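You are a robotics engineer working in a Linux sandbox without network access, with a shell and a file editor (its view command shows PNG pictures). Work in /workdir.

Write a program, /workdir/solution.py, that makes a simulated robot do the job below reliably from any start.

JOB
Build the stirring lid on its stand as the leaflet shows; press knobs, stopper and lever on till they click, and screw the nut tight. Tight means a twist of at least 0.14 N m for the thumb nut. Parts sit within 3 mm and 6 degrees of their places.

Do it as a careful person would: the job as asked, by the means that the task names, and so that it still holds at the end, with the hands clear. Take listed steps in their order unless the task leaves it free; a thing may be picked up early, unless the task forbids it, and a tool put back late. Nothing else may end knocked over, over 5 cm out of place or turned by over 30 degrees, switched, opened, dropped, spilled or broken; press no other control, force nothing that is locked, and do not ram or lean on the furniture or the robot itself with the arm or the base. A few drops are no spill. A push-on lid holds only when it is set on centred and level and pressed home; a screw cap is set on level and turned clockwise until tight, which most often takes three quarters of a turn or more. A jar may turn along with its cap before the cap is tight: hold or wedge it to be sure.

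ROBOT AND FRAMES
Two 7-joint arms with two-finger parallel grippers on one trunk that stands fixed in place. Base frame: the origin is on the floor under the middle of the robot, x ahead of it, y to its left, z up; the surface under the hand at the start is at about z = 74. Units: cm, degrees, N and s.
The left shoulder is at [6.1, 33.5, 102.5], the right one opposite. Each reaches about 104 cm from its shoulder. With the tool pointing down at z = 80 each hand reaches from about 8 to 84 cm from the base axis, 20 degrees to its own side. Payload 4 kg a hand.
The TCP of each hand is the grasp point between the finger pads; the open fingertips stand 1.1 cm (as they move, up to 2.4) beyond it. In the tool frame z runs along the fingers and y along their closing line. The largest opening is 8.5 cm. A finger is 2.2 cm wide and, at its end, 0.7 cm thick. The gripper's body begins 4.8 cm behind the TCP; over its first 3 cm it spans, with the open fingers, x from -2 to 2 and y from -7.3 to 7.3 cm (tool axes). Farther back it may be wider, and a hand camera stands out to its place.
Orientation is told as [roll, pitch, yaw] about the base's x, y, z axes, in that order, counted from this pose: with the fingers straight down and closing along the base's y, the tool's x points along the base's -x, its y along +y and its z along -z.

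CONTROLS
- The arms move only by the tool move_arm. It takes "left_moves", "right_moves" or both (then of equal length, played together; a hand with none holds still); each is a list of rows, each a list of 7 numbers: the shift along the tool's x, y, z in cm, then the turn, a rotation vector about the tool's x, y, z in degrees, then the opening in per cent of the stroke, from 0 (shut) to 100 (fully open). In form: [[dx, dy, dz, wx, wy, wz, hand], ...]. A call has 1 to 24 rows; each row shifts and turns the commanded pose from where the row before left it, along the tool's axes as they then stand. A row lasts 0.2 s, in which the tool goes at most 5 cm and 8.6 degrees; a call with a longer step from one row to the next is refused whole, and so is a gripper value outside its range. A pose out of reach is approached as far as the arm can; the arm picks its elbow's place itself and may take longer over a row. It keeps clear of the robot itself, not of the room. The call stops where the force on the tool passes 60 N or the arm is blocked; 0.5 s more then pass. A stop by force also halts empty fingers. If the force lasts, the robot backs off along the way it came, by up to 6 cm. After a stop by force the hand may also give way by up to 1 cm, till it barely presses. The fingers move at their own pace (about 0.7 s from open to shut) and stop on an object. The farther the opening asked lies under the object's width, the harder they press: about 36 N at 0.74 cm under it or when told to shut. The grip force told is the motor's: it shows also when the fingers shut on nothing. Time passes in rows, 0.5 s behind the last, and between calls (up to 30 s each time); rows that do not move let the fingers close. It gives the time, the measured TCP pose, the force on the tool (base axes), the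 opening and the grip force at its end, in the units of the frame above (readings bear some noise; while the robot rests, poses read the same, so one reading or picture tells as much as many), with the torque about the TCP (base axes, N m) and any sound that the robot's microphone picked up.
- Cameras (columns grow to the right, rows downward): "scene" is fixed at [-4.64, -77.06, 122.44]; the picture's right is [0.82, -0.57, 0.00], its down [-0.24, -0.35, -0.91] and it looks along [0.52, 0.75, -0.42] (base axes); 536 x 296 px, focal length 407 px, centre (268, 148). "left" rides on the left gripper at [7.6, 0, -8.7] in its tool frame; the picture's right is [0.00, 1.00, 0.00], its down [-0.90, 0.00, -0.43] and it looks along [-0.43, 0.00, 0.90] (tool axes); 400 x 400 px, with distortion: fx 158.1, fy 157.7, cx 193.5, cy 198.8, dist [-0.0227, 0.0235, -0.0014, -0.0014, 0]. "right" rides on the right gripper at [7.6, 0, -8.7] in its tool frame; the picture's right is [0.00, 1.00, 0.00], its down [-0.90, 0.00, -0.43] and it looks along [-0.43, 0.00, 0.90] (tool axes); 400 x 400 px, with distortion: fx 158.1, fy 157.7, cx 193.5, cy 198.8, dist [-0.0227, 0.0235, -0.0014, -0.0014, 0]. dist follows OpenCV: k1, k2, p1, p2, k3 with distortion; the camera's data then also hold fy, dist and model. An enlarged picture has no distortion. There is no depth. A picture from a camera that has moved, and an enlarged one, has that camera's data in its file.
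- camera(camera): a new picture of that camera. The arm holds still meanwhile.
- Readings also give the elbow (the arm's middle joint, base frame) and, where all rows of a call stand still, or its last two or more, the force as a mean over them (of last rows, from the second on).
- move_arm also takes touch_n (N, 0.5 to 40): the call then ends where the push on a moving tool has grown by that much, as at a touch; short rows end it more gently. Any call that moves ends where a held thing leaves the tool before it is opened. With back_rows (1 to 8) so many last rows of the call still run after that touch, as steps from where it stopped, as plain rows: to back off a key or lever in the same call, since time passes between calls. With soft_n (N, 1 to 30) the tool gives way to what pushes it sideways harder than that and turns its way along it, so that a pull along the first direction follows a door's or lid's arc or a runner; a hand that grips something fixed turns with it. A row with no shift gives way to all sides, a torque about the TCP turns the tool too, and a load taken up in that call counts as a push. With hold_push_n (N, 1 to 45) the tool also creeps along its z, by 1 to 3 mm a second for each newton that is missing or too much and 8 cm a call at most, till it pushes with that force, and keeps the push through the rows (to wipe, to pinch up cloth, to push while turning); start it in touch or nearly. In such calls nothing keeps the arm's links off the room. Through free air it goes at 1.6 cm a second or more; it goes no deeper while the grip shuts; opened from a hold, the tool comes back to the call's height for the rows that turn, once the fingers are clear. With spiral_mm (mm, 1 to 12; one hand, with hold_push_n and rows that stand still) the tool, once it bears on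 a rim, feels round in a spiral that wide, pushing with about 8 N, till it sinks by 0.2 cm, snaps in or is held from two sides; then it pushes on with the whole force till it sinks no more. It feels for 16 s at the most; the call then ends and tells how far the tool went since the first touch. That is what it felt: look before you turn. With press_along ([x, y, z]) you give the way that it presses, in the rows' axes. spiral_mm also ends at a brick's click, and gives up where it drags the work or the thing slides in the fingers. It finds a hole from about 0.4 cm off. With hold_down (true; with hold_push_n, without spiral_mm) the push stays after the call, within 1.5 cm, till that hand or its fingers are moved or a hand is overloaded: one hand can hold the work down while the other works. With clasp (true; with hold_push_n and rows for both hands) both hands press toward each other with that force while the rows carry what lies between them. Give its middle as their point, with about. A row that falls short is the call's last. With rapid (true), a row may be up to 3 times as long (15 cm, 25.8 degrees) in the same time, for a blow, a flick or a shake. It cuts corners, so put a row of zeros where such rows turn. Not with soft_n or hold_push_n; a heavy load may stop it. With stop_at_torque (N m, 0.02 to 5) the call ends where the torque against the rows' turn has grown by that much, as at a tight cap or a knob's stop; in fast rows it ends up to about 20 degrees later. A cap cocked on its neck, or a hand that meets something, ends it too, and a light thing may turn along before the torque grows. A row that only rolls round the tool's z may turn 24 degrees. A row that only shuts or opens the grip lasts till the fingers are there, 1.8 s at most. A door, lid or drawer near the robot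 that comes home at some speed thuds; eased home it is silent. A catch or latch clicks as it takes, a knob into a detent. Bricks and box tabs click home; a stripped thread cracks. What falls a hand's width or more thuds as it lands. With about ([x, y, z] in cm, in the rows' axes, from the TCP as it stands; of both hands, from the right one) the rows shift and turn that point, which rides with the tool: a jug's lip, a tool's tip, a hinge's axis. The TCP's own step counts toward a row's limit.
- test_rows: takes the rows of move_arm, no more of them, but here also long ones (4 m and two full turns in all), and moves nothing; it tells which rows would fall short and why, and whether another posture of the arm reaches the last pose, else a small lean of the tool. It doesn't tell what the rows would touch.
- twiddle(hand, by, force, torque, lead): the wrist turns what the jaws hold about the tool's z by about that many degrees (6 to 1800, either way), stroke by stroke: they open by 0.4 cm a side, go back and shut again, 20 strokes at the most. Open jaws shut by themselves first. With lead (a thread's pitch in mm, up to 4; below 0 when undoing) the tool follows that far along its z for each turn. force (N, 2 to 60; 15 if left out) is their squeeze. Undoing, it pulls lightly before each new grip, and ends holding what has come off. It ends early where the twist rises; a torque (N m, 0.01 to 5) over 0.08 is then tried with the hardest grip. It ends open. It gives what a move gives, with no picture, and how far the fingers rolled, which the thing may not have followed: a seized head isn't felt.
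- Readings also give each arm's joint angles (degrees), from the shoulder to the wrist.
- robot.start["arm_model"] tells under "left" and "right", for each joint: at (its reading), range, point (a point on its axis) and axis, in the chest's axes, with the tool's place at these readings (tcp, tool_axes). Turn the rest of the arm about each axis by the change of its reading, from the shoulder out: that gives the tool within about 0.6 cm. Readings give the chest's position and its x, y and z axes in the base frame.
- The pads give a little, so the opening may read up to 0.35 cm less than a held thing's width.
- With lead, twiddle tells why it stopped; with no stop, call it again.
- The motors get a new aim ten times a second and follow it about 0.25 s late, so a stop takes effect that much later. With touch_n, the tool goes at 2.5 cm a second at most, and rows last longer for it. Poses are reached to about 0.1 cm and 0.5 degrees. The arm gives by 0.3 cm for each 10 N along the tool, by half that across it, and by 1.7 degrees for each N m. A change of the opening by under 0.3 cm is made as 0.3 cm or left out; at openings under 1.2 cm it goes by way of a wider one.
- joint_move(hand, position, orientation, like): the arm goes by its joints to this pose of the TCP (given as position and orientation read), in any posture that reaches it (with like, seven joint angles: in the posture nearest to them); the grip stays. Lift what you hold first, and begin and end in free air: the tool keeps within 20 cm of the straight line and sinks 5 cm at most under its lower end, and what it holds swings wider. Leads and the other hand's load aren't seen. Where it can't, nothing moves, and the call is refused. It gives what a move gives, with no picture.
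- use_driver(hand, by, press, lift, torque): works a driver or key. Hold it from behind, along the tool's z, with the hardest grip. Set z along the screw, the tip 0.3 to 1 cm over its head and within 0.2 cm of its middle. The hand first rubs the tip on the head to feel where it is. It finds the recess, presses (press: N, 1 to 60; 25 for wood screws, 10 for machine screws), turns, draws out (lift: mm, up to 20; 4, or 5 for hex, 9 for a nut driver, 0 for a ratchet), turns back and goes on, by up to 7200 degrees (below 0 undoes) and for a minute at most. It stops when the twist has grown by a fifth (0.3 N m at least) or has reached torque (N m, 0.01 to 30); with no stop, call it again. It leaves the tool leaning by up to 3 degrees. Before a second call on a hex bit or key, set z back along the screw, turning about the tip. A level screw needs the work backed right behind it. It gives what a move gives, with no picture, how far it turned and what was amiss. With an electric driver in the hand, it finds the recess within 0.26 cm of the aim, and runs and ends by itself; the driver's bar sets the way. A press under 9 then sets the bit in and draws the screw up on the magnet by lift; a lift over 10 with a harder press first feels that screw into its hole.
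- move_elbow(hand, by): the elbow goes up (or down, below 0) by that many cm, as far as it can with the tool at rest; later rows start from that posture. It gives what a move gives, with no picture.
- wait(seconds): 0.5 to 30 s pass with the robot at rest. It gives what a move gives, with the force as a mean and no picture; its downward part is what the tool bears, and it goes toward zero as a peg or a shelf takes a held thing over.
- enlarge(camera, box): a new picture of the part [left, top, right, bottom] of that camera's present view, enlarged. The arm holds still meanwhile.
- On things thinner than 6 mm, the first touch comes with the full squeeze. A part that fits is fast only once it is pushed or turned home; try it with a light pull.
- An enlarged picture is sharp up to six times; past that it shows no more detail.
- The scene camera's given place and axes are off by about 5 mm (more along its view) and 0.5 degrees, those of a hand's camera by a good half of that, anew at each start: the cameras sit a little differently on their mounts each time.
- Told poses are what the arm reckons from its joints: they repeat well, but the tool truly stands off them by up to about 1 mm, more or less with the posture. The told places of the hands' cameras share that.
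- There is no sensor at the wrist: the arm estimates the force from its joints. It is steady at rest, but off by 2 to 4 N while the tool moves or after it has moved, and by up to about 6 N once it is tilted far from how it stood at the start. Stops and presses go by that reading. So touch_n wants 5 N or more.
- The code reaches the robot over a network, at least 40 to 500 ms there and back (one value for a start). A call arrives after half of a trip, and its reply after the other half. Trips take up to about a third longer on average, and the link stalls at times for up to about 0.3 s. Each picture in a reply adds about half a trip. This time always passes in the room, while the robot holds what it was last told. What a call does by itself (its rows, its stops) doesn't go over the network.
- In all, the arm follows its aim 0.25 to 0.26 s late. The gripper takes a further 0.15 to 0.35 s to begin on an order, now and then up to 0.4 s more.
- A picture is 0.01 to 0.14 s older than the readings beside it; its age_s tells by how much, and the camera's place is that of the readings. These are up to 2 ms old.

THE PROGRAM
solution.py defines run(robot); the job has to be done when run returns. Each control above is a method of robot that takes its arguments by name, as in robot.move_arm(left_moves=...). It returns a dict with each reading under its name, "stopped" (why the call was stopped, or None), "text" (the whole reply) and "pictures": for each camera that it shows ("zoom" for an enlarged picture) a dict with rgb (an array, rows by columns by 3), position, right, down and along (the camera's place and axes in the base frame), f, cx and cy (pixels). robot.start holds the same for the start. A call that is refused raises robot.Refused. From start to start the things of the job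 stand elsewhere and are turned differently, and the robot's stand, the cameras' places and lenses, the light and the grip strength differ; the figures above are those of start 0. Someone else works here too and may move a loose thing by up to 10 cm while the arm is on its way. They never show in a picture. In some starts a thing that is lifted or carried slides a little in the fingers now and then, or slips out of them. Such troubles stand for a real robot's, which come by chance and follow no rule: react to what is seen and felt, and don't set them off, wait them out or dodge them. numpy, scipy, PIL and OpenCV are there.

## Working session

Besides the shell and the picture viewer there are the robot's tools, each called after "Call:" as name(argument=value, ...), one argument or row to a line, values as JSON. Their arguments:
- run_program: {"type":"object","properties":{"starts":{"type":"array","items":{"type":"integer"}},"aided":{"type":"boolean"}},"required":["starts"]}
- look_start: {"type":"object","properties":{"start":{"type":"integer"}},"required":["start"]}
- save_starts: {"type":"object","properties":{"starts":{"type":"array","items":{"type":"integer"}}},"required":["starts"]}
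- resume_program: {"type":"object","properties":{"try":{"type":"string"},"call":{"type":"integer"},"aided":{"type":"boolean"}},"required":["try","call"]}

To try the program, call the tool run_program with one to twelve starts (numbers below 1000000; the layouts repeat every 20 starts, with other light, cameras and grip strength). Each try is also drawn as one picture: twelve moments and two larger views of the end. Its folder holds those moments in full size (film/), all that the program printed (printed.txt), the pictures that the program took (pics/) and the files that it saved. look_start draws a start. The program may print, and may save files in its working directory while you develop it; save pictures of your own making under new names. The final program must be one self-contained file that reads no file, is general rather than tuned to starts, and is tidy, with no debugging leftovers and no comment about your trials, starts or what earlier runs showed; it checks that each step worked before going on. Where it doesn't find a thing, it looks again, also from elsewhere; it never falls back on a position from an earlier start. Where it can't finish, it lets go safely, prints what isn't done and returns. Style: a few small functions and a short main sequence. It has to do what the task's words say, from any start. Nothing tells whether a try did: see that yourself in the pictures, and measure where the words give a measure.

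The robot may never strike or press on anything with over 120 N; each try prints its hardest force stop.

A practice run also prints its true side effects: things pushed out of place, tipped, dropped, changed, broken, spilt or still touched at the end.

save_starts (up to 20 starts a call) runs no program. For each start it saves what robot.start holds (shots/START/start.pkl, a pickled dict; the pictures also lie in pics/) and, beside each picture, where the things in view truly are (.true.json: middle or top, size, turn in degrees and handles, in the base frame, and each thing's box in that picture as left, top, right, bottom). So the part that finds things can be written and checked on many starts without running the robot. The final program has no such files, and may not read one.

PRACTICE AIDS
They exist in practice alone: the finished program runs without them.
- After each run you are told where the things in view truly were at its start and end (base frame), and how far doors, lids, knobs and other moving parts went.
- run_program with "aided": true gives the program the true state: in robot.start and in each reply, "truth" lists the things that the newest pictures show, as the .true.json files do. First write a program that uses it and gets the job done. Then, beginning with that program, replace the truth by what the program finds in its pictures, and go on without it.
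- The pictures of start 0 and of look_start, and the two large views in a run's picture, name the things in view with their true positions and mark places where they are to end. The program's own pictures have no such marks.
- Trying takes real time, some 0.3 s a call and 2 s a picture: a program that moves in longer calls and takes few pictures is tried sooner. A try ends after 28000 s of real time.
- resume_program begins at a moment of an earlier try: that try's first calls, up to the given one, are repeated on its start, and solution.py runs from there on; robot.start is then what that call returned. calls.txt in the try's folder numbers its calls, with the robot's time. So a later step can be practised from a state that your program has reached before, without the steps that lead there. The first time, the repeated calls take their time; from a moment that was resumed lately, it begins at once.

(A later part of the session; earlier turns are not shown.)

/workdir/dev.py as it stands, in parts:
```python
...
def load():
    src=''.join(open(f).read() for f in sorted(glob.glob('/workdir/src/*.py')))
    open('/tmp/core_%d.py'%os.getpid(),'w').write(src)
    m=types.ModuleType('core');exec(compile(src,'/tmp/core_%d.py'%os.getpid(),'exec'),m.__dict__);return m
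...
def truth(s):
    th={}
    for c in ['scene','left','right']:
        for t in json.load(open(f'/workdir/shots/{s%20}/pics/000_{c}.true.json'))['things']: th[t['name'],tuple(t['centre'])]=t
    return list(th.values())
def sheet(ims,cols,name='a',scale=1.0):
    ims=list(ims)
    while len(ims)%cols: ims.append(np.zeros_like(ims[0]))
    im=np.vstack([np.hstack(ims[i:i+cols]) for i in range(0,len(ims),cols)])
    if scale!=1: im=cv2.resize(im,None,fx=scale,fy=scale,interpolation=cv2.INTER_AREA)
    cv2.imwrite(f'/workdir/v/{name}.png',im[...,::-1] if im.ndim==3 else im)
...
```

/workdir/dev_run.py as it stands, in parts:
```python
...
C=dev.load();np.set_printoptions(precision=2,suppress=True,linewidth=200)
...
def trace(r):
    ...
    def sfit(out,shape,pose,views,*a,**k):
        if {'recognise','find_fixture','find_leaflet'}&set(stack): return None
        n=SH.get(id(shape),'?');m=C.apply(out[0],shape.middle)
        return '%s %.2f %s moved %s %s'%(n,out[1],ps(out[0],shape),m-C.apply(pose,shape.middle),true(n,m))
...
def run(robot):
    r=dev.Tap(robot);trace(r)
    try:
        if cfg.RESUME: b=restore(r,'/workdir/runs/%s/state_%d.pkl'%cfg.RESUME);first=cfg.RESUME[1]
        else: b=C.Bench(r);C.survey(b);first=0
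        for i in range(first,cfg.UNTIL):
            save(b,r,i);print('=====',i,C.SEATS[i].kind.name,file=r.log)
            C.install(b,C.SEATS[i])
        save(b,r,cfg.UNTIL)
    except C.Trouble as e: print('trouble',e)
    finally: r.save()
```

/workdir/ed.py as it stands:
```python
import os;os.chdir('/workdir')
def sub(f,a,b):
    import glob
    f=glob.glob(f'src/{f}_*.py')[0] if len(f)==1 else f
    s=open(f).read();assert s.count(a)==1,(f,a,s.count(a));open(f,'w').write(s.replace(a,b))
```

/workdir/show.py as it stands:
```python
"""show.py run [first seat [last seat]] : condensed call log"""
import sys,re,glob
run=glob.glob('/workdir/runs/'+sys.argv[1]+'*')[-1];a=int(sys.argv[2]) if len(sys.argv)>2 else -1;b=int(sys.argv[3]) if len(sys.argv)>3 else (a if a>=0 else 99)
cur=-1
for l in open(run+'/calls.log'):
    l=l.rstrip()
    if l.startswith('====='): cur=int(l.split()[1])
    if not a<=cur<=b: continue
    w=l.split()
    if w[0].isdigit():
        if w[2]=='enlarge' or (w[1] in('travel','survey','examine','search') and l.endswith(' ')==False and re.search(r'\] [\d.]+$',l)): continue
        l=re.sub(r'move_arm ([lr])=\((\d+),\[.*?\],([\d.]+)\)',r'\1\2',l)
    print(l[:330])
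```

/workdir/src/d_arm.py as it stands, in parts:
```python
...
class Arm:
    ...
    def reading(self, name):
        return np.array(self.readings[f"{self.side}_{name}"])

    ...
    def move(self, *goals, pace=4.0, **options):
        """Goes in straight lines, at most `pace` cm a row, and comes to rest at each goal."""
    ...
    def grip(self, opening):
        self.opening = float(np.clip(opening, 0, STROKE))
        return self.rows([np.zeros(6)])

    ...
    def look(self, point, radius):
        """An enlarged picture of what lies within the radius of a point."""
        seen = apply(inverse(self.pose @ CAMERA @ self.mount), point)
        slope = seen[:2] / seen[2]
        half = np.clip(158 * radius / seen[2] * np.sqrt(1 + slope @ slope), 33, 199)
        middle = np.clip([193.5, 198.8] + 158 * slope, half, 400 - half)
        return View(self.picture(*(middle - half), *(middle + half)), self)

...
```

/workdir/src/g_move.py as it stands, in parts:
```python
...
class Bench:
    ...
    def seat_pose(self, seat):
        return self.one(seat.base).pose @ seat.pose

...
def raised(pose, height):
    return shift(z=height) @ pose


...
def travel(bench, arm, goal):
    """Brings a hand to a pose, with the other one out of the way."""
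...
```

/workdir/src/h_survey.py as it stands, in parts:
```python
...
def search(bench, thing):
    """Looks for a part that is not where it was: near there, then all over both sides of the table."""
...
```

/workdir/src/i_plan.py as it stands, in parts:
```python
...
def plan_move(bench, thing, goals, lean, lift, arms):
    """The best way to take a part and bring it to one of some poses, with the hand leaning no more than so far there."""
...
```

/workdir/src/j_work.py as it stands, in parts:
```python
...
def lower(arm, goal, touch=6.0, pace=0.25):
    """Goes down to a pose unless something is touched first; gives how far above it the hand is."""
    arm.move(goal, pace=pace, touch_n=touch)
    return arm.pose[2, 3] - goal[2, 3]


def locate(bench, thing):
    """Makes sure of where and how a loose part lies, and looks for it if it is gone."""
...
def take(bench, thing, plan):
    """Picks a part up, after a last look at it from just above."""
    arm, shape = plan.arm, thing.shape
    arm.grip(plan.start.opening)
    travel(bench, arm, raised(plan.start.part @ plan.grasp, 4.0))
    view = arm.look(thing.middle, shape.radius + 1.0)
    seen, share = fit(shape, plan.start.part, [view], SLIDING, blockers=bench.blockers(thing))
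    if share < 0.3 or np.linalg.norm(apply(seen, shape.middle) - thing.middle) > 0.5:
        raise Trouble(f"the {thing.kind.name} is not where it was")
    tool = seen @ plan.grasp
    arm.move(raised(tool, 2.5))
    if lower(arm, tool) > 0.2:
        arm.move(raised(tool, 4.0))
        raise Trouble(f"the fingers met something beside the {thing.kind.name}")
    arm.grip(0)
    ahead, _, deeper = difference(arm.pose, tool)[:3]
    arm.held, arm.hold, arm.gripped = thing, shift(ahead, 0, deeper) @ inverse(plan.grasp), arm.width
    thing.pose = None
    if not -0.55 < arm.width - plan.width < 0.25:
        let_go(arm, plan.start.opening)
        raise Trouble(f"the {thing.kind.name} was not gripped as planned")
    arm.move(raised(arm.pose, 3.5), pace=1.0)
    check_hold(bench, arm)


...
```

```bash
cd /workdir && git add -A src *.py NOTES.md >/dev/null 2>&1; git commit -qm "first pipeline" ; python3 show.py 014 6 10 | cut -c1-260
```

```text
===== 6 stopper
   recognise stopper 0.84 [ 52.46 -36.72  74.8 ] t90.0 y11.8 ERR [ 0.06 -0.02  0.1 ] true t90 y-90
   plan_move r 4.4 w1.3 pick(0.6 tilt 30 yaw -180 o2.5) place(2.3 tilt 60 yaw 135 o2.5) end tilt 0
454 take r1 -> [57.46,-42.24,81.61] [0.0,-0.1,30.0] [-0.3,0.6,-0.3] 2.44
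   fit stopper 0.96 [ 52.62 -36.69  74.8 ] t90.0 y-179.6 moved [ 0.17  0.03 -0.  ] ERR [0.22 0.01 0.1 ] true t90 y-90
459 take r2 -> [53.89,-36.62,79.43] [-0.3,-29.8,-179.1] [0.7,0.1,2.0] 2.44
460 take r11 touch_n=6.0 -> [53.88,-36.73,77.08] [0.2,-30.1,-179.9] [0.1,1.2,2.1] 2.44
   lower 0.10
461 take r1 -> [53.88,-36.73,77.08] [0.2,-30.1,-179.9] [0.3,1.4,1.8] 1.23
462 take r5 -> [53.86,-36.71,80.64] [0.2,-30.1,-179.9] [0.6,0.7,0.2] 1.23
   fit stopper 0.60 [ 52.62 -36.72  78.33] t83.6 y178.7 moved [ 0.02  0.   -0.03] ERR [0.22 0.08 0.13] true t90 y-89
   fit stopper 0.33 [34.6   4.16 78.17] t0.3 y134.9 moved [ 0.    0.02 -0.  ] ERR [0.   0.06 0.27] true t7 y177
469 set_down r2 -> [32.98,5.49,77.43] [0.2,53.9,135.1] [-0.6,-0.3,-1.1] 1.23
470 set_down r9 touch_n=6.0 -> [32.98,5.65,76.78] [-0.5,53.9,134.4] [-1.3,-0.9,3.5] 1.23
   lower 0.21
471 let_go r1 -> [32.97,5.68,76.78] [-0.5,53.9,134.5] [-0.8,0.4,-1.3] 2.49
472 let_go r5 -> [32.98,5.64,80.56] [-0.3,53.4,134.7] [1.2,0.6,-1.9] 2.49
   recognise stopper 0.89 [34.49  4.18 75.23] t0.0 y29.4 ERR [-0.01 -0.02  0.13] true t0 y176
   plan_move l 1.5 w1.3 pick(0.1 tilt 0 yaw -136 o2.5) place(1.3 tilt 0 yaw -134 o2.5) end tilt 0
486 take l1 -> [32.9,-7.41,79.56] [-0.2,29.7,-90.1] [-0.7,0.0,0.5] 2.41
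   fit stopper 0.93 [34.58  4.25 75.23] t0.0 y54.9 moved [ 0.08  0.07 -0.  ] ERR [0.08 0.05 0.13] true t0 y176
491 take l3 -> [34.74,4.53,79.98] [0.2,-0.3,-125.1] [0.7,-0.5,0.9] 2.41
492 take l11 touch_n=6.0 -> [34.72,4.51,77.48] [0.2,-0.2,-125.2] [0.7,-1.0,0.3] 2.41
   lower -0.04
493 take l1 -> [34.71,4.5,77.48] [0.2,0.3,-125.2] [-0.5,0.1,0.2] 1.29
494 take l5 -> [34.71,4.53,80.99] [0.2,0.2,-125.2] [1.1,-0.8,0.4] 1.29
   fit stopper 0.37 [34.59  4.3  78.73] t3.3 y54.8 moved [ 0.03 -0.01 -0.01] ERR [0.09 0.1  0.13] true t0 y177
   fit lid 0.54 [47.97  1.26 82.84] t0.0 y-89.0 moved [-0.01 -0.1  -0.  ] ERR [ 0.07  0.06 -0.06] true t0 y-89
   fit stopper 0.29 [51.73  4.33 86.88] t4.3 y45.7 moved [ 0.15  0.2  -0.15] ERR [ 0.23  0.33 -0.02] true t3 y167
499 insert l2 -> [51.63,3.97,87.76] [0.2,-0.9,-133.8] [-0.1,-1.2,-0.2] 1.29
   fit lid 0.51 [47.94  1.23 82.84] t0.0 y-89.0 moved [-0.03 -0.03  0.  ] ERR [ 0.04  0.03 -0.06] true t0 y-89
   fit stopper 0.23 [51.49  3.83 85.43] t4.4 y46.2 moved [-0.09 -0.09  0.09] ERR [0.19 0.23 0.03] true t1 y168
502 insert l2 -> [51.47,3.93,87.24] [0.0,3.3,-134.4] [0.8,0.1,0.5] 1.29
503 insert l8 touch_n=6.0 -> [51.44,3.89,87.11] [-0.1,3.7,-134.4] [-0.5,-0.4,-0.2] 1.29 stopped in row 5 (left hand): the force on the tool changed by as much as was asked; the commanded pose now lies on the row's line, as far along as the tool got
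   lower 0.88
504 insert l2 hold_push_n=8.0 spiral_mm=4.0 press_along=[-0.06453230825295797,0.00174169043534338,0.9979140983601609] -> [51.63,4.34,86.44] [0.2,3.7,-134.4] [0.4,-1.1,0.7] 1.29 stopped in row 2 (left hand): it sank and bears again, or is held from two sides; t
505 insert l3 touch_n=6.0 -> [51.64,4.34,86.44] [0.3,3.7,-134.4] [-0.3,-0.6,3.6] 1.29
   lower 0.21
506 insert l11 touch_n=35.0 -> [51.77,4.28,86.32] [0.6,3.7,-134.4] [-5.7,4.2,26.0] 1.29  heard: snap
   lower 1.38
507 insert l2 -> [51.77,4.28,86.32] [0.6,3.7,-134.4] [-5.7,4.1,26.0] 1.29
508 let_go l1 -> [51.82,4.22,86.32] [0.6,3.6,-134.4] [0.4,0.6,0.6] 2.44
509 let_go l6 -> [51.72,4.3,88.73] [0.2,3.6,-134.4] [0.2,-0.6,-1.2] 2.44
STATE 7 call 509 cpu 79
===== 7 shutter
   recognise shutter 0.72 [ 47.43 -17.87  76.59] t0.0 y89.9 ERR [0.03 0.03 0.19] true t0 y-90
   plan_move l 0.4 w1.2 pick(0.1 tilt 0 yaw -90 o2.4) place(0.2 tilt 0 yaw -89 o2.4) end tilt 0
523 take l1 -> [38.01,45.93,112.16] [0.0,-0.1,-79.8] [0.7,-0.4,0.2] 2.49
   fit shutter 0.72 [ 47.43 -17.85  76.59] t0.0 y-89.9 moved [-0.    0.02 -0.  ] ERR [0.03 0.05 0.19] true t0 y-90
530 take l2 -> [47.45,-17.7,80.74] [0.3,0.2,-89.8] [-1.1,0.7,0.1] 2.44
531 take l11 touch_n=6.0 -> [47.42,-17.76,78.3] [0.0,-0.2,-89.8] [0.4,-0.9,0.7] 2.44
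   lower 0.01
532 take l1 -> [47.42,-17.76,78.31] [0.1,-0.2,-89.8] [0.5,-0.9,0.8] 1.2
533 take l5 -> [47.42,-17.73,81.81] [0.0,-0.2,-89.8] [1.3,1.0,-1.2] 1.2
   fit shutter 0.71 [ 47.44 -17.82  80.09] t6.1 y-89.8 moved [ 0.02  0.01 -0.01] ERR [ 0.04 -0.02  0.19] true t0 y-90
   fit lid 0.49 [48.02  1.4  82.84] t0.0 y-90.3 moved [0.08 0.17 0.  ] ERR [ 0.02 -0.   -0.06] true t0 y-90
   fit shutter 0.78 [47.81  7.98 87.48] t4.3 y-89.1 moved [-0.01  0.03 -0.02] ERR [ 0.01 -0.02  0.08] true t6 y-89
540 insert l2 -> [48.01,8.11,87.43] [0.1,1.9,-89.9] [0.3,-0.3,0.9] 1.2
   fit lid 0.44 [48.07  1.38 82.84] t0.0 y-90.3 moved [ 0.04 -0.02 -0.  ] ERR [ 0.07 -0.02 -0.06] true t0 y-90
   fit shutter 0.67 [48.06  8.12 85.68] t0.6 y-89.9 moved [ 0.04  0.   -0.  ] ERR [0.06 0.02 0.18] true t2 y-90
543 insert l2 -> [48.1,8.16,86.91] [0.0,2.6,-90.4] [-0.3,-0.1,0.1] 1.2
544 insert l5 touch_n=6.0 -> [48.05,8.05,86.51] [0.0,2.5,-90.4] [0.4,0.3,5.2] 1.2
   lower 0.17
545 insert l2 hold_push_n=8.0 spiral_mm=4.0 press_along=[-0.04361938736533599,0.0,0.9990482215818577] -> [47.99,8.35,86.47] [0.2,1.7,-89.6] [0.9,-0.6,8.9] 1.2  the left tool went since the first touch: [-0.06, 0.3, -0.03]
546 insert l2 touch_n=6.0 -> [47.99,8.34,86.46] [0.3,1.7,-89.6] [0.5,-0.3,10.5] 1.2
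   lower 0.12
547 let_go l1 -> [47.95,8.34,86.47] [0.2,1.7,-89.6] [0.3,0.0,0.3] 2.41
548 let_go l6 -> [47.89,8.41,89.89] [0.1,2.3,-89.6] [0.4,0.2,-1.7] 2.41
STATE 8 call 548 cpu 83
===== 8 short spring
   recognise short spring 0.91 [ 39.39 -18.8   75.9 ] t0.0 y22.3 ERR [-0.01  0.    0.1 ] true t0 y-166
   plan_move r 0.7 w1.0 pick(0.1 tilt 0 yaw 7 o2.2) place(0.2 tilt 0 yaw -0 o2.2) end tilt 0
560 take r1 -> [45.28,-29.81,82.34] [0.0,0.0,-15.1] [-0.1,-0.1,-0.1] 2.21
   fit short spring 0.89 [ 39.35 -18.81  75.9 ] t0.0 y-11.1 moved [-0.03 -0.01 -0.  ] ERR [-0.05 -0.01  0.1 ] true t0 y-166
563 take r4 -> [39.37,-18.78,80.61] [0.0,0.1,-11.2] [0.3,-0.7,1.6] 2.21
564 take r12 touch_n=6.0 -> [39.39,-18.84,78.02] [-0.1,0.1,-11.1] [-0.1,-1.2,1.0] 2.21
   lower -0.03
565 take r1 -> [39.39,-18.84,78.02] [0.0,0.1,-11.1] [-0.2,-1.2,1.1] 1.04
566 take r5 -> [39.42,-18.81,81.54] [0.0,0.1,-11.1] [-0.8,1.0,0.0] 1.04
   fit short spring 0.96 [ 39.35 -18.81  79.4 ] t4.6 y-11.1 moved [-0.03 -0.01 -0.02] ERR [-0.05 -0.01  0.1 ] true t1 y-166
   fit lid 0.75 [47.94  1.52 82.84] t0.0 y-90.3 moved [-0.13  0.14  0.  ] ERR [ 0.04  0.02 -0.06] true t0 y-90
   fit short spring 0.94 [47.99 -5.24 87.27] t1.3 y-0.0 moved [0.01 0.01 0.01] ERR [-0.01 -0.04  0.07] true t5 y-155
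572 insert r2 -> [48.25,-5.06,87.55] [0.1,6.0,0.0] [1.1,0.3,0.0] 1.04
   fit lid 0.73 [47.93  1.5  82.84] t0.0 y-90.2 moved [-0.01 -0.02  0.  ] ERR [ 0.03 -0.   -0.06] true t0 y-90
   fit short spring 1.00 [47.97 -5.07 85.43] t0.1 y-0.0 moved [ 0.   -0.01 -0.  ] ERR [-0.03 -0.07  0.13] true t6 y-155
575 insert r2 -> [48.15,-4.95,87.21] [0.1,6.0,-0.6] [0.2,-1.0,0.7] 1.04
576 insert r10 touch_n=6.0 -> [48.25,-5.12,86.08] [0.0,5.9,-0.1] [-1.2,-2.2,3.7] 1.04
   lower 0.14
577 let_go r1 -> [48.19,-5.06,85.94] [0.0,5.9,-0.1] [-0.2,0.0,2.1] 2.21
578 let_go r5 -> [48.2,-5.0,89.96] [0.0,5.8,-0.1] [0.4,0.7,0.9] 2.21
STATE 9 call 578 cpu 86
===== 9 lever
   recognise lever 0.82 [ 52.4  -25.99  76.84] t0.0 y-90.0 ERR [-0.    0.01  0.14] true t0 y-90
   plan_move r 1.0 w1.6 pick(0.2 tilt 0 yaw -90 o2.8) place(0.3 tilt 0 yaw -90 o2.8) end tilt 0
585 take r1 -> [57.96,-38.45,85.71] [-0.2,0.2,-15.3] [-0.6,-0.2,-0.9] 2.8
   fit lever 0.95 [ 52.4  -25.91  76.84] t0.0 y-90.0 moved [-0.    0.08 -0.  ] ERR [-0.    0.09  0.14] true t0 y-90
589 take r2 -> [52.33,-23.51,81.07] [0.0,0.4,-90.2] [-0.5,-0.9,1.4] 2.8
590 take r11 touch_n=6.0 -> [52.41,-23.64,78.62] [-0.2,0.0,-90.2] [0.2,0.1,2.7] 2.8
   lower 0.03
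591 take r1 -> [52.42,-23.64,78.67] [-0.2,0.0,-89.7] [0.1,-0.5,2.5] 1.6
592 take r5 -> [52.47,-23.6,82.07] [-0.2,0.0,-89.7] [-0.1,0.1,0.2] 1.6
   fit lever 0.80 [ 52.45 -25.82  80.2 ] t0.6 y-89.7 moved [-0.03  0.05 -0.05] ERR [-0.05  0.18  0.1 ] true t0 y-90
   fit lid 0.84 [47.92  1.48 82.84] t0.0 y-90.0 moved [-0.02 -0.02  0.  ] ERR [ 0.02 -0.02 -0.06] true t0 y-90
   fit lever 0.80 [48.   -2.93 87.91] t0.3 y-90.5 moved [-0.01 -0.03  0.02] ERR [0.   0.07 0.11] true t1 y-91
597 insert r2 -> [47.9,-0.72,87.9] [0.3,-0.3,-89.9] [0.4,-0.1,-1.1] 1.6
   fit lid 0.86 [47.89  1.49 82.84] t0.0 y-90.1 moved [-0.02  0.01  0.  ] ERR [-0.01 -0.01 -0.06] true t0 y-90
   fit lever 0.73 [47.89 -2.97 86.05] t0.3 y-90.0 moved [ 0.01  0.01 -0.01] ERR [-0.01  0.03  0.05] true t0 y-91
600 insert r2 -> [47.94,-0.66,87.57] [0.1,-0.7,-89.9] [-0.2,0.8,-0.2] 1.6
601 insert r11 touch_n=6.0 -> [47.98,-0.7,86.41] [-0.2,-0.2,-89.9] [-0.9,-0.1,4.4] 1.6
   lower 0.32
602 insert r12 touch_n=35.0 -> [47.96,-0.68,86.3] [-0.1,-0.2,-89.9] [-5.9,-5.7,28.9] 1.6  heard: snap
   lower 1.39
603 insert r2 -> [47.96,-0.68,86.3] [-0.1,-0.2,-89.9] [-5.7,-5.8,28.9] 1.6
604 let_go r1 -> [47.93,-0.72,86.3] [-0.1,-0.2,-89.9] [-1.7,0.7,-1.8] 2.77
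605 let_go r6 -> [47.92,-0.68,88.54] [-0.1,-0.2,-89.9] [0.6,-1.2,-0.2] 2.77
STATE 10 call 605 cpu 88
===== 10 seal
   recognise seal 0.66 [ 41.88 -12.68  75.74] t0.0 y-24.7 ERR [-0.02  0.02  0.14] true t0 y-90
   plan_move r 0.9 w1.9 pick(0.0 tilt 0 yaw 5 o3.1) place(0.2 tilt 0 yaw -45 o3.1) end tilt 180
614 take r1 -> [47.73,-23.84,82.5] [0.0,0.0,-14.8] [0.0,0.0,-0.3] 3.08
   fit seal 0.96 [ 41.84 -12.7   75.74] t180.0 y-20.9 moved [-0.04 -0.02 -0.  ] ERR [-0.06 -0.    0.14] true t0 y-90
617 take r5 -> [41.9,-12.67,80.44] [0.0,0.1,-20.9] [0.5,-0.7,1.1] 3.08
618 take r11 touch_n=6.0 -> [41.88,-12.76,77.96] [0.0,0.1,-20.8] [-0.8,0.3,0.3] 3.08
   lower -0.02
619 take r1 -> [41.89,-12.74,78.0] [0.0,0.1,-20.8] [-0.7,0.6,0.9] 1.15
620 let_go r1 -> [41.86,-12.77,77.99] [0.0,0.1,-20.8] [-0.2,1.1,0.9] 3.08
621 let_go r5 -> [41.89,-12.77,82.0] [0.1,0.1,-20.8] [-0.7,-0.3,-0.5] 3.08
   TROUBLE take the seal was not gripped as plannedbash: git: command not found
```

View /workdir/v/leaf.png

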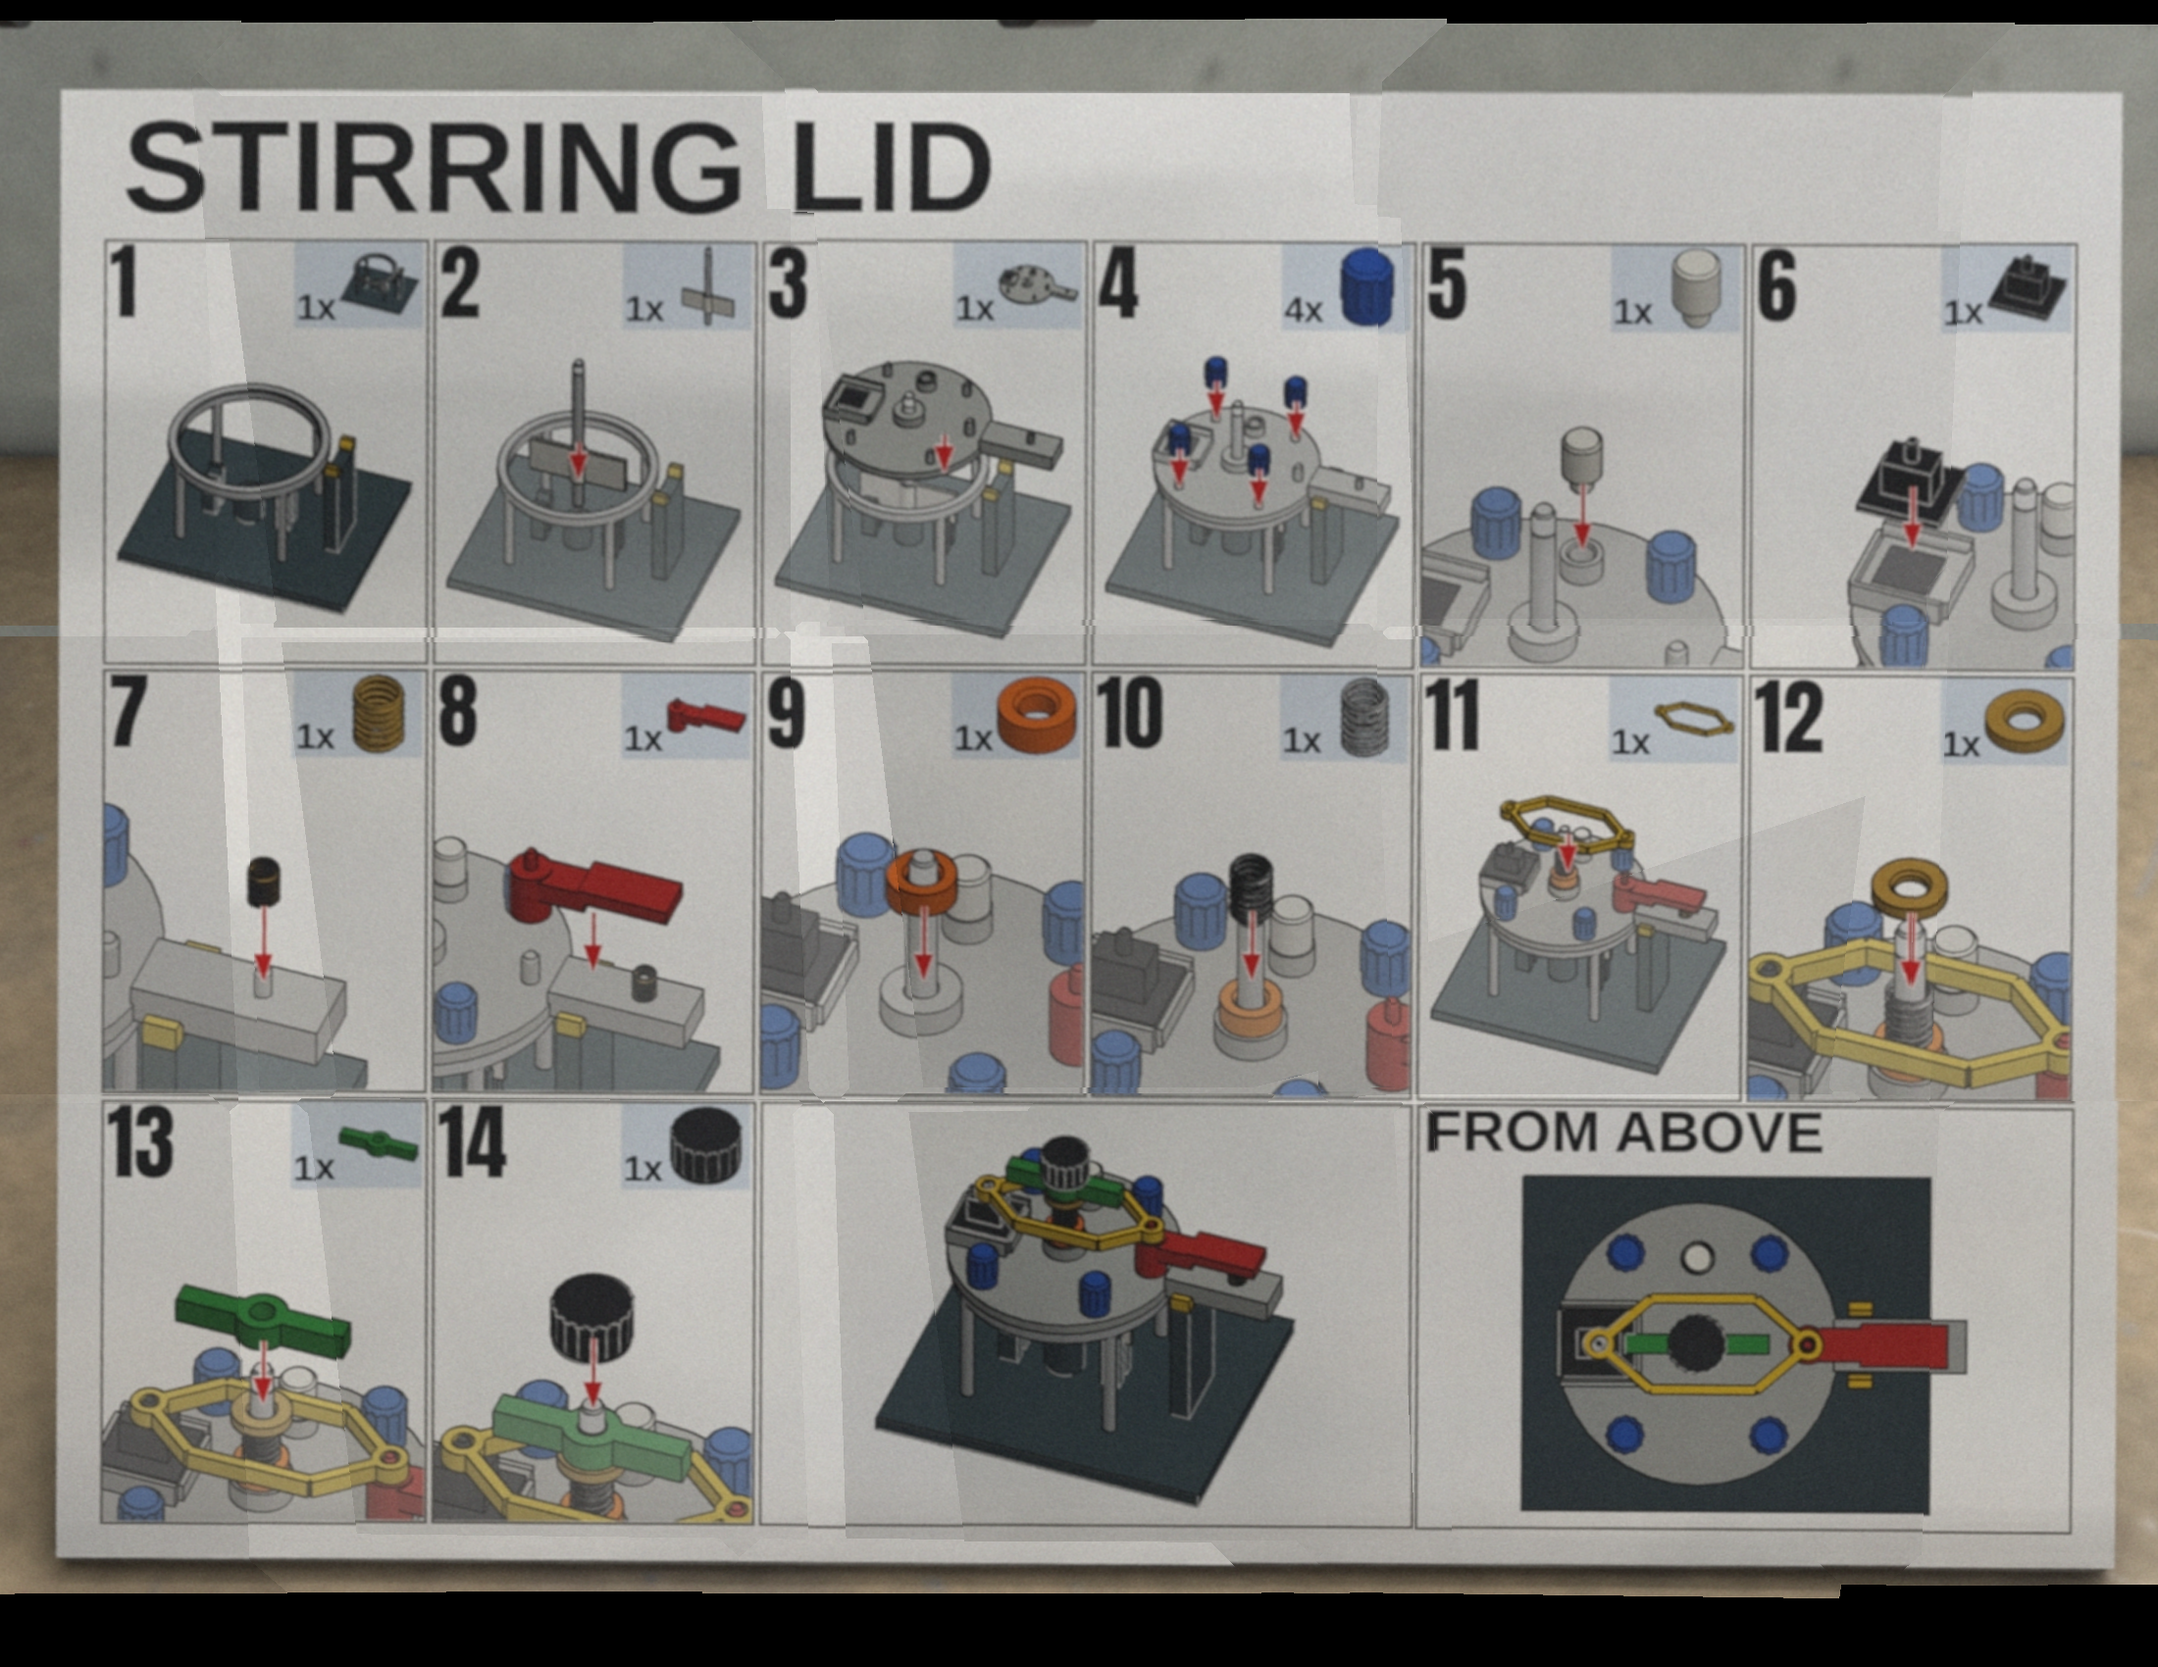

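```bash
cd /workdir && mkdir -p bak && cp -r src bak/src_014 && python3 -c "
import dev
for t in dev.truth(0): print({k:v for k,v in t.items() if k!='box'})
" | cut -c1-200
python3 - <<'E'
import dev,numpy as np,cv2,glob,json,os
F=sorted(glob.glob('/workdir/runs/014_start0/pics/*_zoom.png'),key=lambda f:int(os.path.basename(f).split('_')[0]))
import pickle
M=pickle.load(open('/workdir/runs/014_start0/meta.pkl','rb'))
print(len(F),len(M),F[-1],M[-1]['n'])
ims=[]
for f,m in zip(F,M):
    if m['tag']=='check_hold':
        im=cv2.imread(f)[...,::-1].copy();im=cv2.resize(im,(250,250),interpolation=cv2.INTER_AREA);cv2.putText(im,str(m['n']),(3,15),0,.5,(255,0,255),1);ims.append(im)
print(len(ims))
dev.sheet(ims[:9]+ims[-15:],6)
E
```

```text
{'name': 'stirring paddle', 'centre': [52.0, 27.0, 81.9], 'size': [7.2, 1.2, 13.5], 'yaw': -90.0, 'tilt': 0, 'foot_top_z': [75.2, 88.7]}
{'name': 'pouring lid', 'centre': [37.8, 28.7, 76.6], 'size': [17.1, 11.8, 2.8], 'yaw': -100.0, 'tilt': 0, 'foot_top_z': [75.2, 78.0]}
{'name': 'spout shutter', 'centre': [47.4, -17.9, 76.4], 'size': [3.0, 2.8, 2.5], 'yaw': -90.0, 'tilt': 0, 'foot_top_z': [75.2, 77.7]}
{'name': 'short spring', 'centre': [39.4, -18.8, 75.8], 'size': [1.0, 1.0, 1.2], 'yaw': -166.0, 'tilt': 0, 'foot_top_z': [75.2, 76.3]}
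{'name': 'link frame', 'centre': [52.0, 37.8, 76.3], 'size': [10.0, 4.2, 0.7], 'yaw': -90.0, 'tilt': 0, 'foot_top_z': [76.0, 76.7]}
{'name': 'shaft seal', 'centre': [41.9, -12.7, 75.6], 'size': [1.9, 1.9, 0.8], 'yaw': -90.0, 'tilt': 0, 'foot_top_z': [75.2, 76.0]}
{'name': 'long spring', 'centre': [45.9, -24.2, 76.1], 'size': [1.4, 1.4, 1.8], 'yaw': -135.0, 'tilt': 0, 'foot_top_z': [75.2, 77.0]}
{'name': 'thrust washer', 'centre': [47.4, -12.7, 76.1], 'size': [2.1, 2.1, 0.4], 'yaw': -90.0, 'tilt': 0, 'foot_top_z': [75.9, 76.3]}
{'name': 'drive bar', 'centre': [53.4, -13.2, 75.7], 'size': [6.0, 1.8, 1.0], 'yaw': -123.0, 'tilt': 0, 'foot_top_z': [75.2, 76.2]}
{'name': 'clamp knob', 'centre': [34.9, -7.1, 75.0], 'size': [1.5, 1.5, 2.0], 'yaw': 96.0, 'tilt': 0, 'foot_top_z': [74.0, 75.9]}
{'name': 'clamp knob', 'centre': [42.4, -16.4, 75.9], 'size': [1.5, 1.5, 2.0], 'yaw': 35.0, 'tilt': 90, 'foot_top_z': [75.2, 76.7]}
{'name': 'clamp knob', 'centre': [36.4, -23.1, 76.2], 'size': [1.5, 1.5, 2.0], 'yaw': -90.0, 'tilt': 0, 'foot_top_z': [75.2, 77.1]}
{'name': 'clamp knob', 'centre': [31.2, -29.6, 74.7], 'size': [1.5, 1.5, 2.0], 'yaw': 162.0, 'tilt': 90, 'foot_top_z': [73.7, 75.8]}
{'name': 'vent stopper', 'centre': [52.4, -36.7, 74.7], 'size': [1.3, 1.3, 2.2], 'yaw': -90.0, 'tilt': 90, 'foot_top_z': [73.7, 75.6]}
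{'name': 'thumb lever', 'centre': [52.4, -26.0, 76.7], 'size': [6.6, 1.8, 3.0], 'yaw': -90.0, 'tilt': 0, 'foot_top_z': [75.2, 78.2]}
{'name': 'thumb nut', 'centre': [34.9, -17.4, 76.0], 'size': [2.4, 2.4, 1.7], 'yaw': -65.0, 'tilt': 0, 'foot_top_z': [75.2, 76.9]}
181 181 /workdir/runs/014_start0/pics/669_zoom.png 616
40
```

View /workdir/v/a.png

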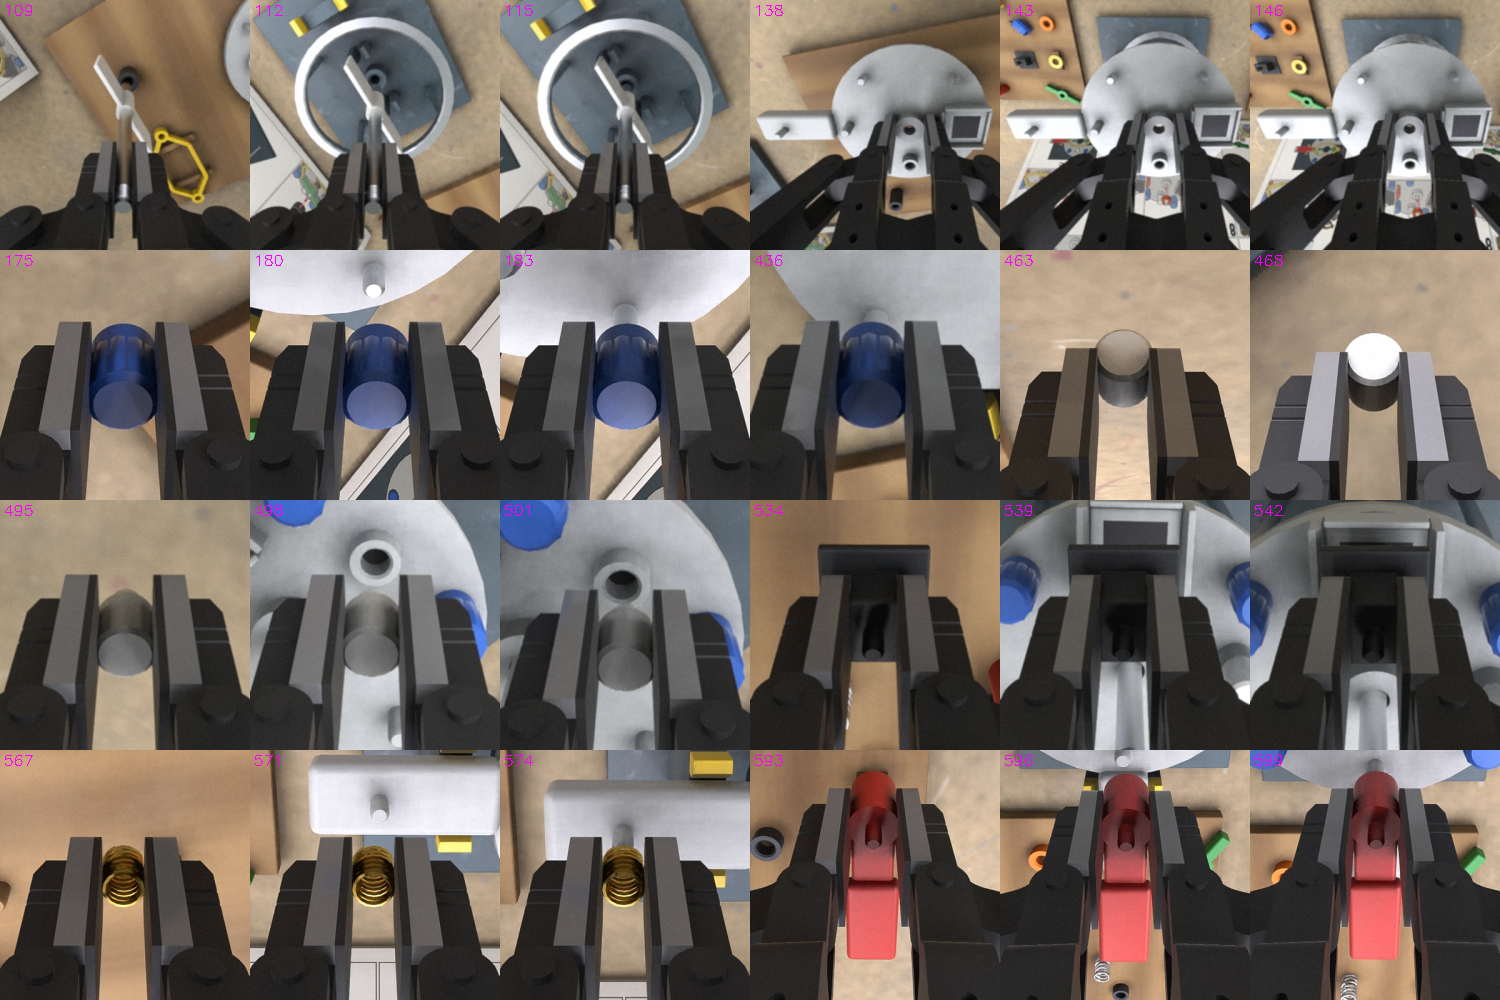

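```bash
cd /workdir && python3 - <<'E'
from ed import sub
sub('dev_run.py',"        for i in range(first,cfg.UNTIL):","        if getattr(cfg,'EXP',None): return cfg.EXP(C,b,r)\n        for i in range(first,cfg.UNTIL):")
sub('dev_run.py',"        if {'recognise','find_fixture','find_leaflet'}&set(stack): return None","        if {'recognise','find_fixture','find_leaflet','take_stock'}&set(stack): return None")
E
cat > cfg.py <<'E'
RESUME=('014_start0',10)
UNTIL=15
TAGS='survey find_fixture find_leaflet search examine take check_hold let_go set_down insert sight_base travel'.split()
def EXP(C,b,r):
    import numpy as np
    seat=C.SEATS[10];t=b.one(C.SEAL);C.locate(b,t)
    plan=C.plan_move(b,t,[b.seat_pose(seat)],22,7,b.arms);arm=plan.arm
    arm.grip(3.1);tool=plan.start.part@plan.grasp
    C.travel(b,arm,C.raised(tool,4));arm.move(C.raised(tool,2.5));C.lower(arm,tool)
    for o in (3.1,1.85,3.1,1.75,3.1,1.6,0):
        arm.grip(o);print(o,arm.width,arm.reading('grasp_force'));arm.look(t.middle,1.5)
        if 0<o<3:
            arm.move(C.raised(tool,2),pace=1);print('   ',arm.width,arm.reading('grasp_force'));arm.look(t.middle+2*C.Z,1.5);C.lower(arm,tool)
    arm.grip(3.1)
E
```

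```text
(no output)
```

Call:
resume_program(
  try="014_start0",
  call=605,
  aided=true,
)

```text
start 0: the program ran to its end; ended at 991 s after 36 calls; force stops 0; side effects: none; picture: runs/015_start0/film.png
truly, at the start (base frame, cm): stirring paddle middle [52.0, 27.0, 81.9], turned -90.0 degrees; pouring lid middle [37.8, 28.7, 76.6], turned -100.0 degrees; spout shutter middle [47.4, -17.9, 76.4], turned -90.0 degrees; short spring middle [39.4, -18.8, 75.8], turned -166.0 degrees; link frame middle [52.0, 37.8, 76.3], turned -90.0 degrees; shaft seal middle [41.9, -12.7, 75.6], turned -90.0 degrees; long spring middle [45.9, -24.2, 76.1], turned -135.0 degrees; thrust washer middle [47.4, -12.7, 76.1], turned -90.0 degrees; drive bar middle [53.4, -13.2, 75.7], turned -123.0 degrees; clamp knob middle [34.9, -7.1, 75.0], turned 96.0 degrees; clamp knob middle [42.4, -16.4, 75.9], turned 35.0 degrees; clamp knob middle [36.4, -23.1, 76.2], turned -90.0 degrees; clamp knob middle [31.2, -29.6, 74.7], turned 162.0 degrees; vent stopper middle [52.4, -36.7, 74.7], turned -90.0 degrees; thumb lever middle [52.4, -26.0, 76.7], turned -90.0 degrees; thumb nut middle [34.9, -17.4, 76.0], turned -65.0 degrees
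truly, at the end (base frame, cm): stirring paddle middle [48.0, 4.0, 81.8], turned -90.0 degrees; pouring lid middle [48.0, 1.4, 82.9], turned -90.0 degrees; spout shutter middle [48.1, 8.1, 84.5], turned -90.0 degrees; short spring middle [48.0, -5.1, 84.0], turned -153.0 degrees; link frame middle [52.0, 37.8, 76.3], turned -90.0 degrees; shaft seal middle [41.9, -12.7, 75.6], turned -99.0 degrees; long spring middle [45.9, -24.2, 76.1], turned -135.0 degrees; thrust washer middle [47.4, -12.7, 76.1], turned -90.0 degrees; drive bar middle [53.4, -13.2, 75.7], turned -123.0 degrees; clamp knob middle [51.8, 1.0, 83.8], turned 159.0 degrees; clamp knob middle [44.2, 1.1, 83.8], turned -101.0 degrees; clamp knob middle [51.9, 7.0, 83.8], turned -19.0 degrees; clamp knob middle [44.3, 7.1, 83.8], turned -143.0 degrees; vent stopper middle [51.6, 4.0, 83.9], turned 168.0 degrees; thumb lever middle [48.0, -3.1, 84.3], turned -91.0 degrees; thumb nut middle [34.9, -17.4, 76.0], turned -65.0 degrees
3.1 3.08 0.0
1.85 1.88 0.1
    1.88 0.4
3.1 3.08 0.1
1.75 1.79 1.1
    1.79 1.0
3.1 3.11 0.1
1.6 1.71 2.9
    1.71 2.7
0 1.2 33.3
```

```bash
cd /workdir && cat > pics.py <<'E'
"""pics.py run tagregex [size cols first last] : contact sheet of a run's pictures"""
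import dev,numpy as np,cv2,glob,os,pickle,sys,re
run=sorted(glob.glob('/workdir/runs/'+sys.argv[1]+'*'))[-1];a=sys.argv[2:]+[None]*5
size,cols,lo,hi=[int(x or d) for x,d in zip(a[1:5],(250,6,0,99999))]
M=pickle.load(open(run+'/meta.pkl','rb'))
F=sorted(glob.glob(run+'/pics/*_zoom.png'),key=lambda f:int(os.path.basename(f).split('_')[0]))[-len(M):]
ims=[]
for f,m in zip(F,M):
    if re.search(a[0],m['tag']) and lo<=m['n']<=hi:
        im=cv2.resize(cv2.imread(f)[...,::-1].copy(),(size,size),interpolation=cv2.INTER_AREA);cv2.putText(im,'%d %s'%(m['n'],m['tag']),(3,15),0,.45,(255,0,255),1);ims.append(im)
print(len(ims));dev.sheet(ims[-36:],min(cols,len(ims)))
E
python3 pics.py 015 '^$' 300 4; grep -n "z\|\] " runs/015_start0/calls.log | tail -3 | cut -c1-200; python3 - <<'E'
import pickle
for m in pickle.load(open('/workdir/runs/015_start0/meta.pkl','rb'))[-10:]:
    print(m['n'],[(t['centre'],t['size']) for t in m['truth'] if 'seal' in t['name']])
E
```

```text
10
40:639  move_arm r=(1,[0.0,0.0,0.0,0.0,0.0,0.0],0.0) -> [41.9,-12.7,77.99] [0.3,0.1,7.1] [1.3,-0.8,-0.3] 1.2 
41:640  enlarge camera=right box=[160,191,226,257] 0.3s
42:641  move_arm r=(1,[0.0,0.0,0.0,0.0,0.0,0.0],36.5) -> [41.9,-12.7,77.99] [0.3,0.1,7.1] [1.4,-0.7,-0.3] 3.11 
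619 [([41.9, -12.7, 75.6], [1.9, 1.9, 0.8])]
621 [([41.9, -12.7, 75.6], [1.9, 1.9, 0.8])]
623 [([41.9, -12.7, 77.7], [1.9, 1.9, 0.8])]
626 [([41.9, -12.7, 75.6], [1.9, 1.9, 0.8])]
628 [([41.9, -12.7, 75.6], [1.9, 1.9, 0.8])]
630 [([41.9, -12.7, 77.6], [1.9, 1.9, 0.8])]
633 [([41.9, -12.7, 75.6], [1.9, 1.9, 0.8])]
635 [([41.8, -12.7, 75.7], [1.9, 1.9, 0.8])]
637 [([41.9, -12.7, 77.7], [1.9, 1.9, 0.8])]
640 [([41.9, -12.7, 75.7], [1.9, 1.9, 0.8])]
```

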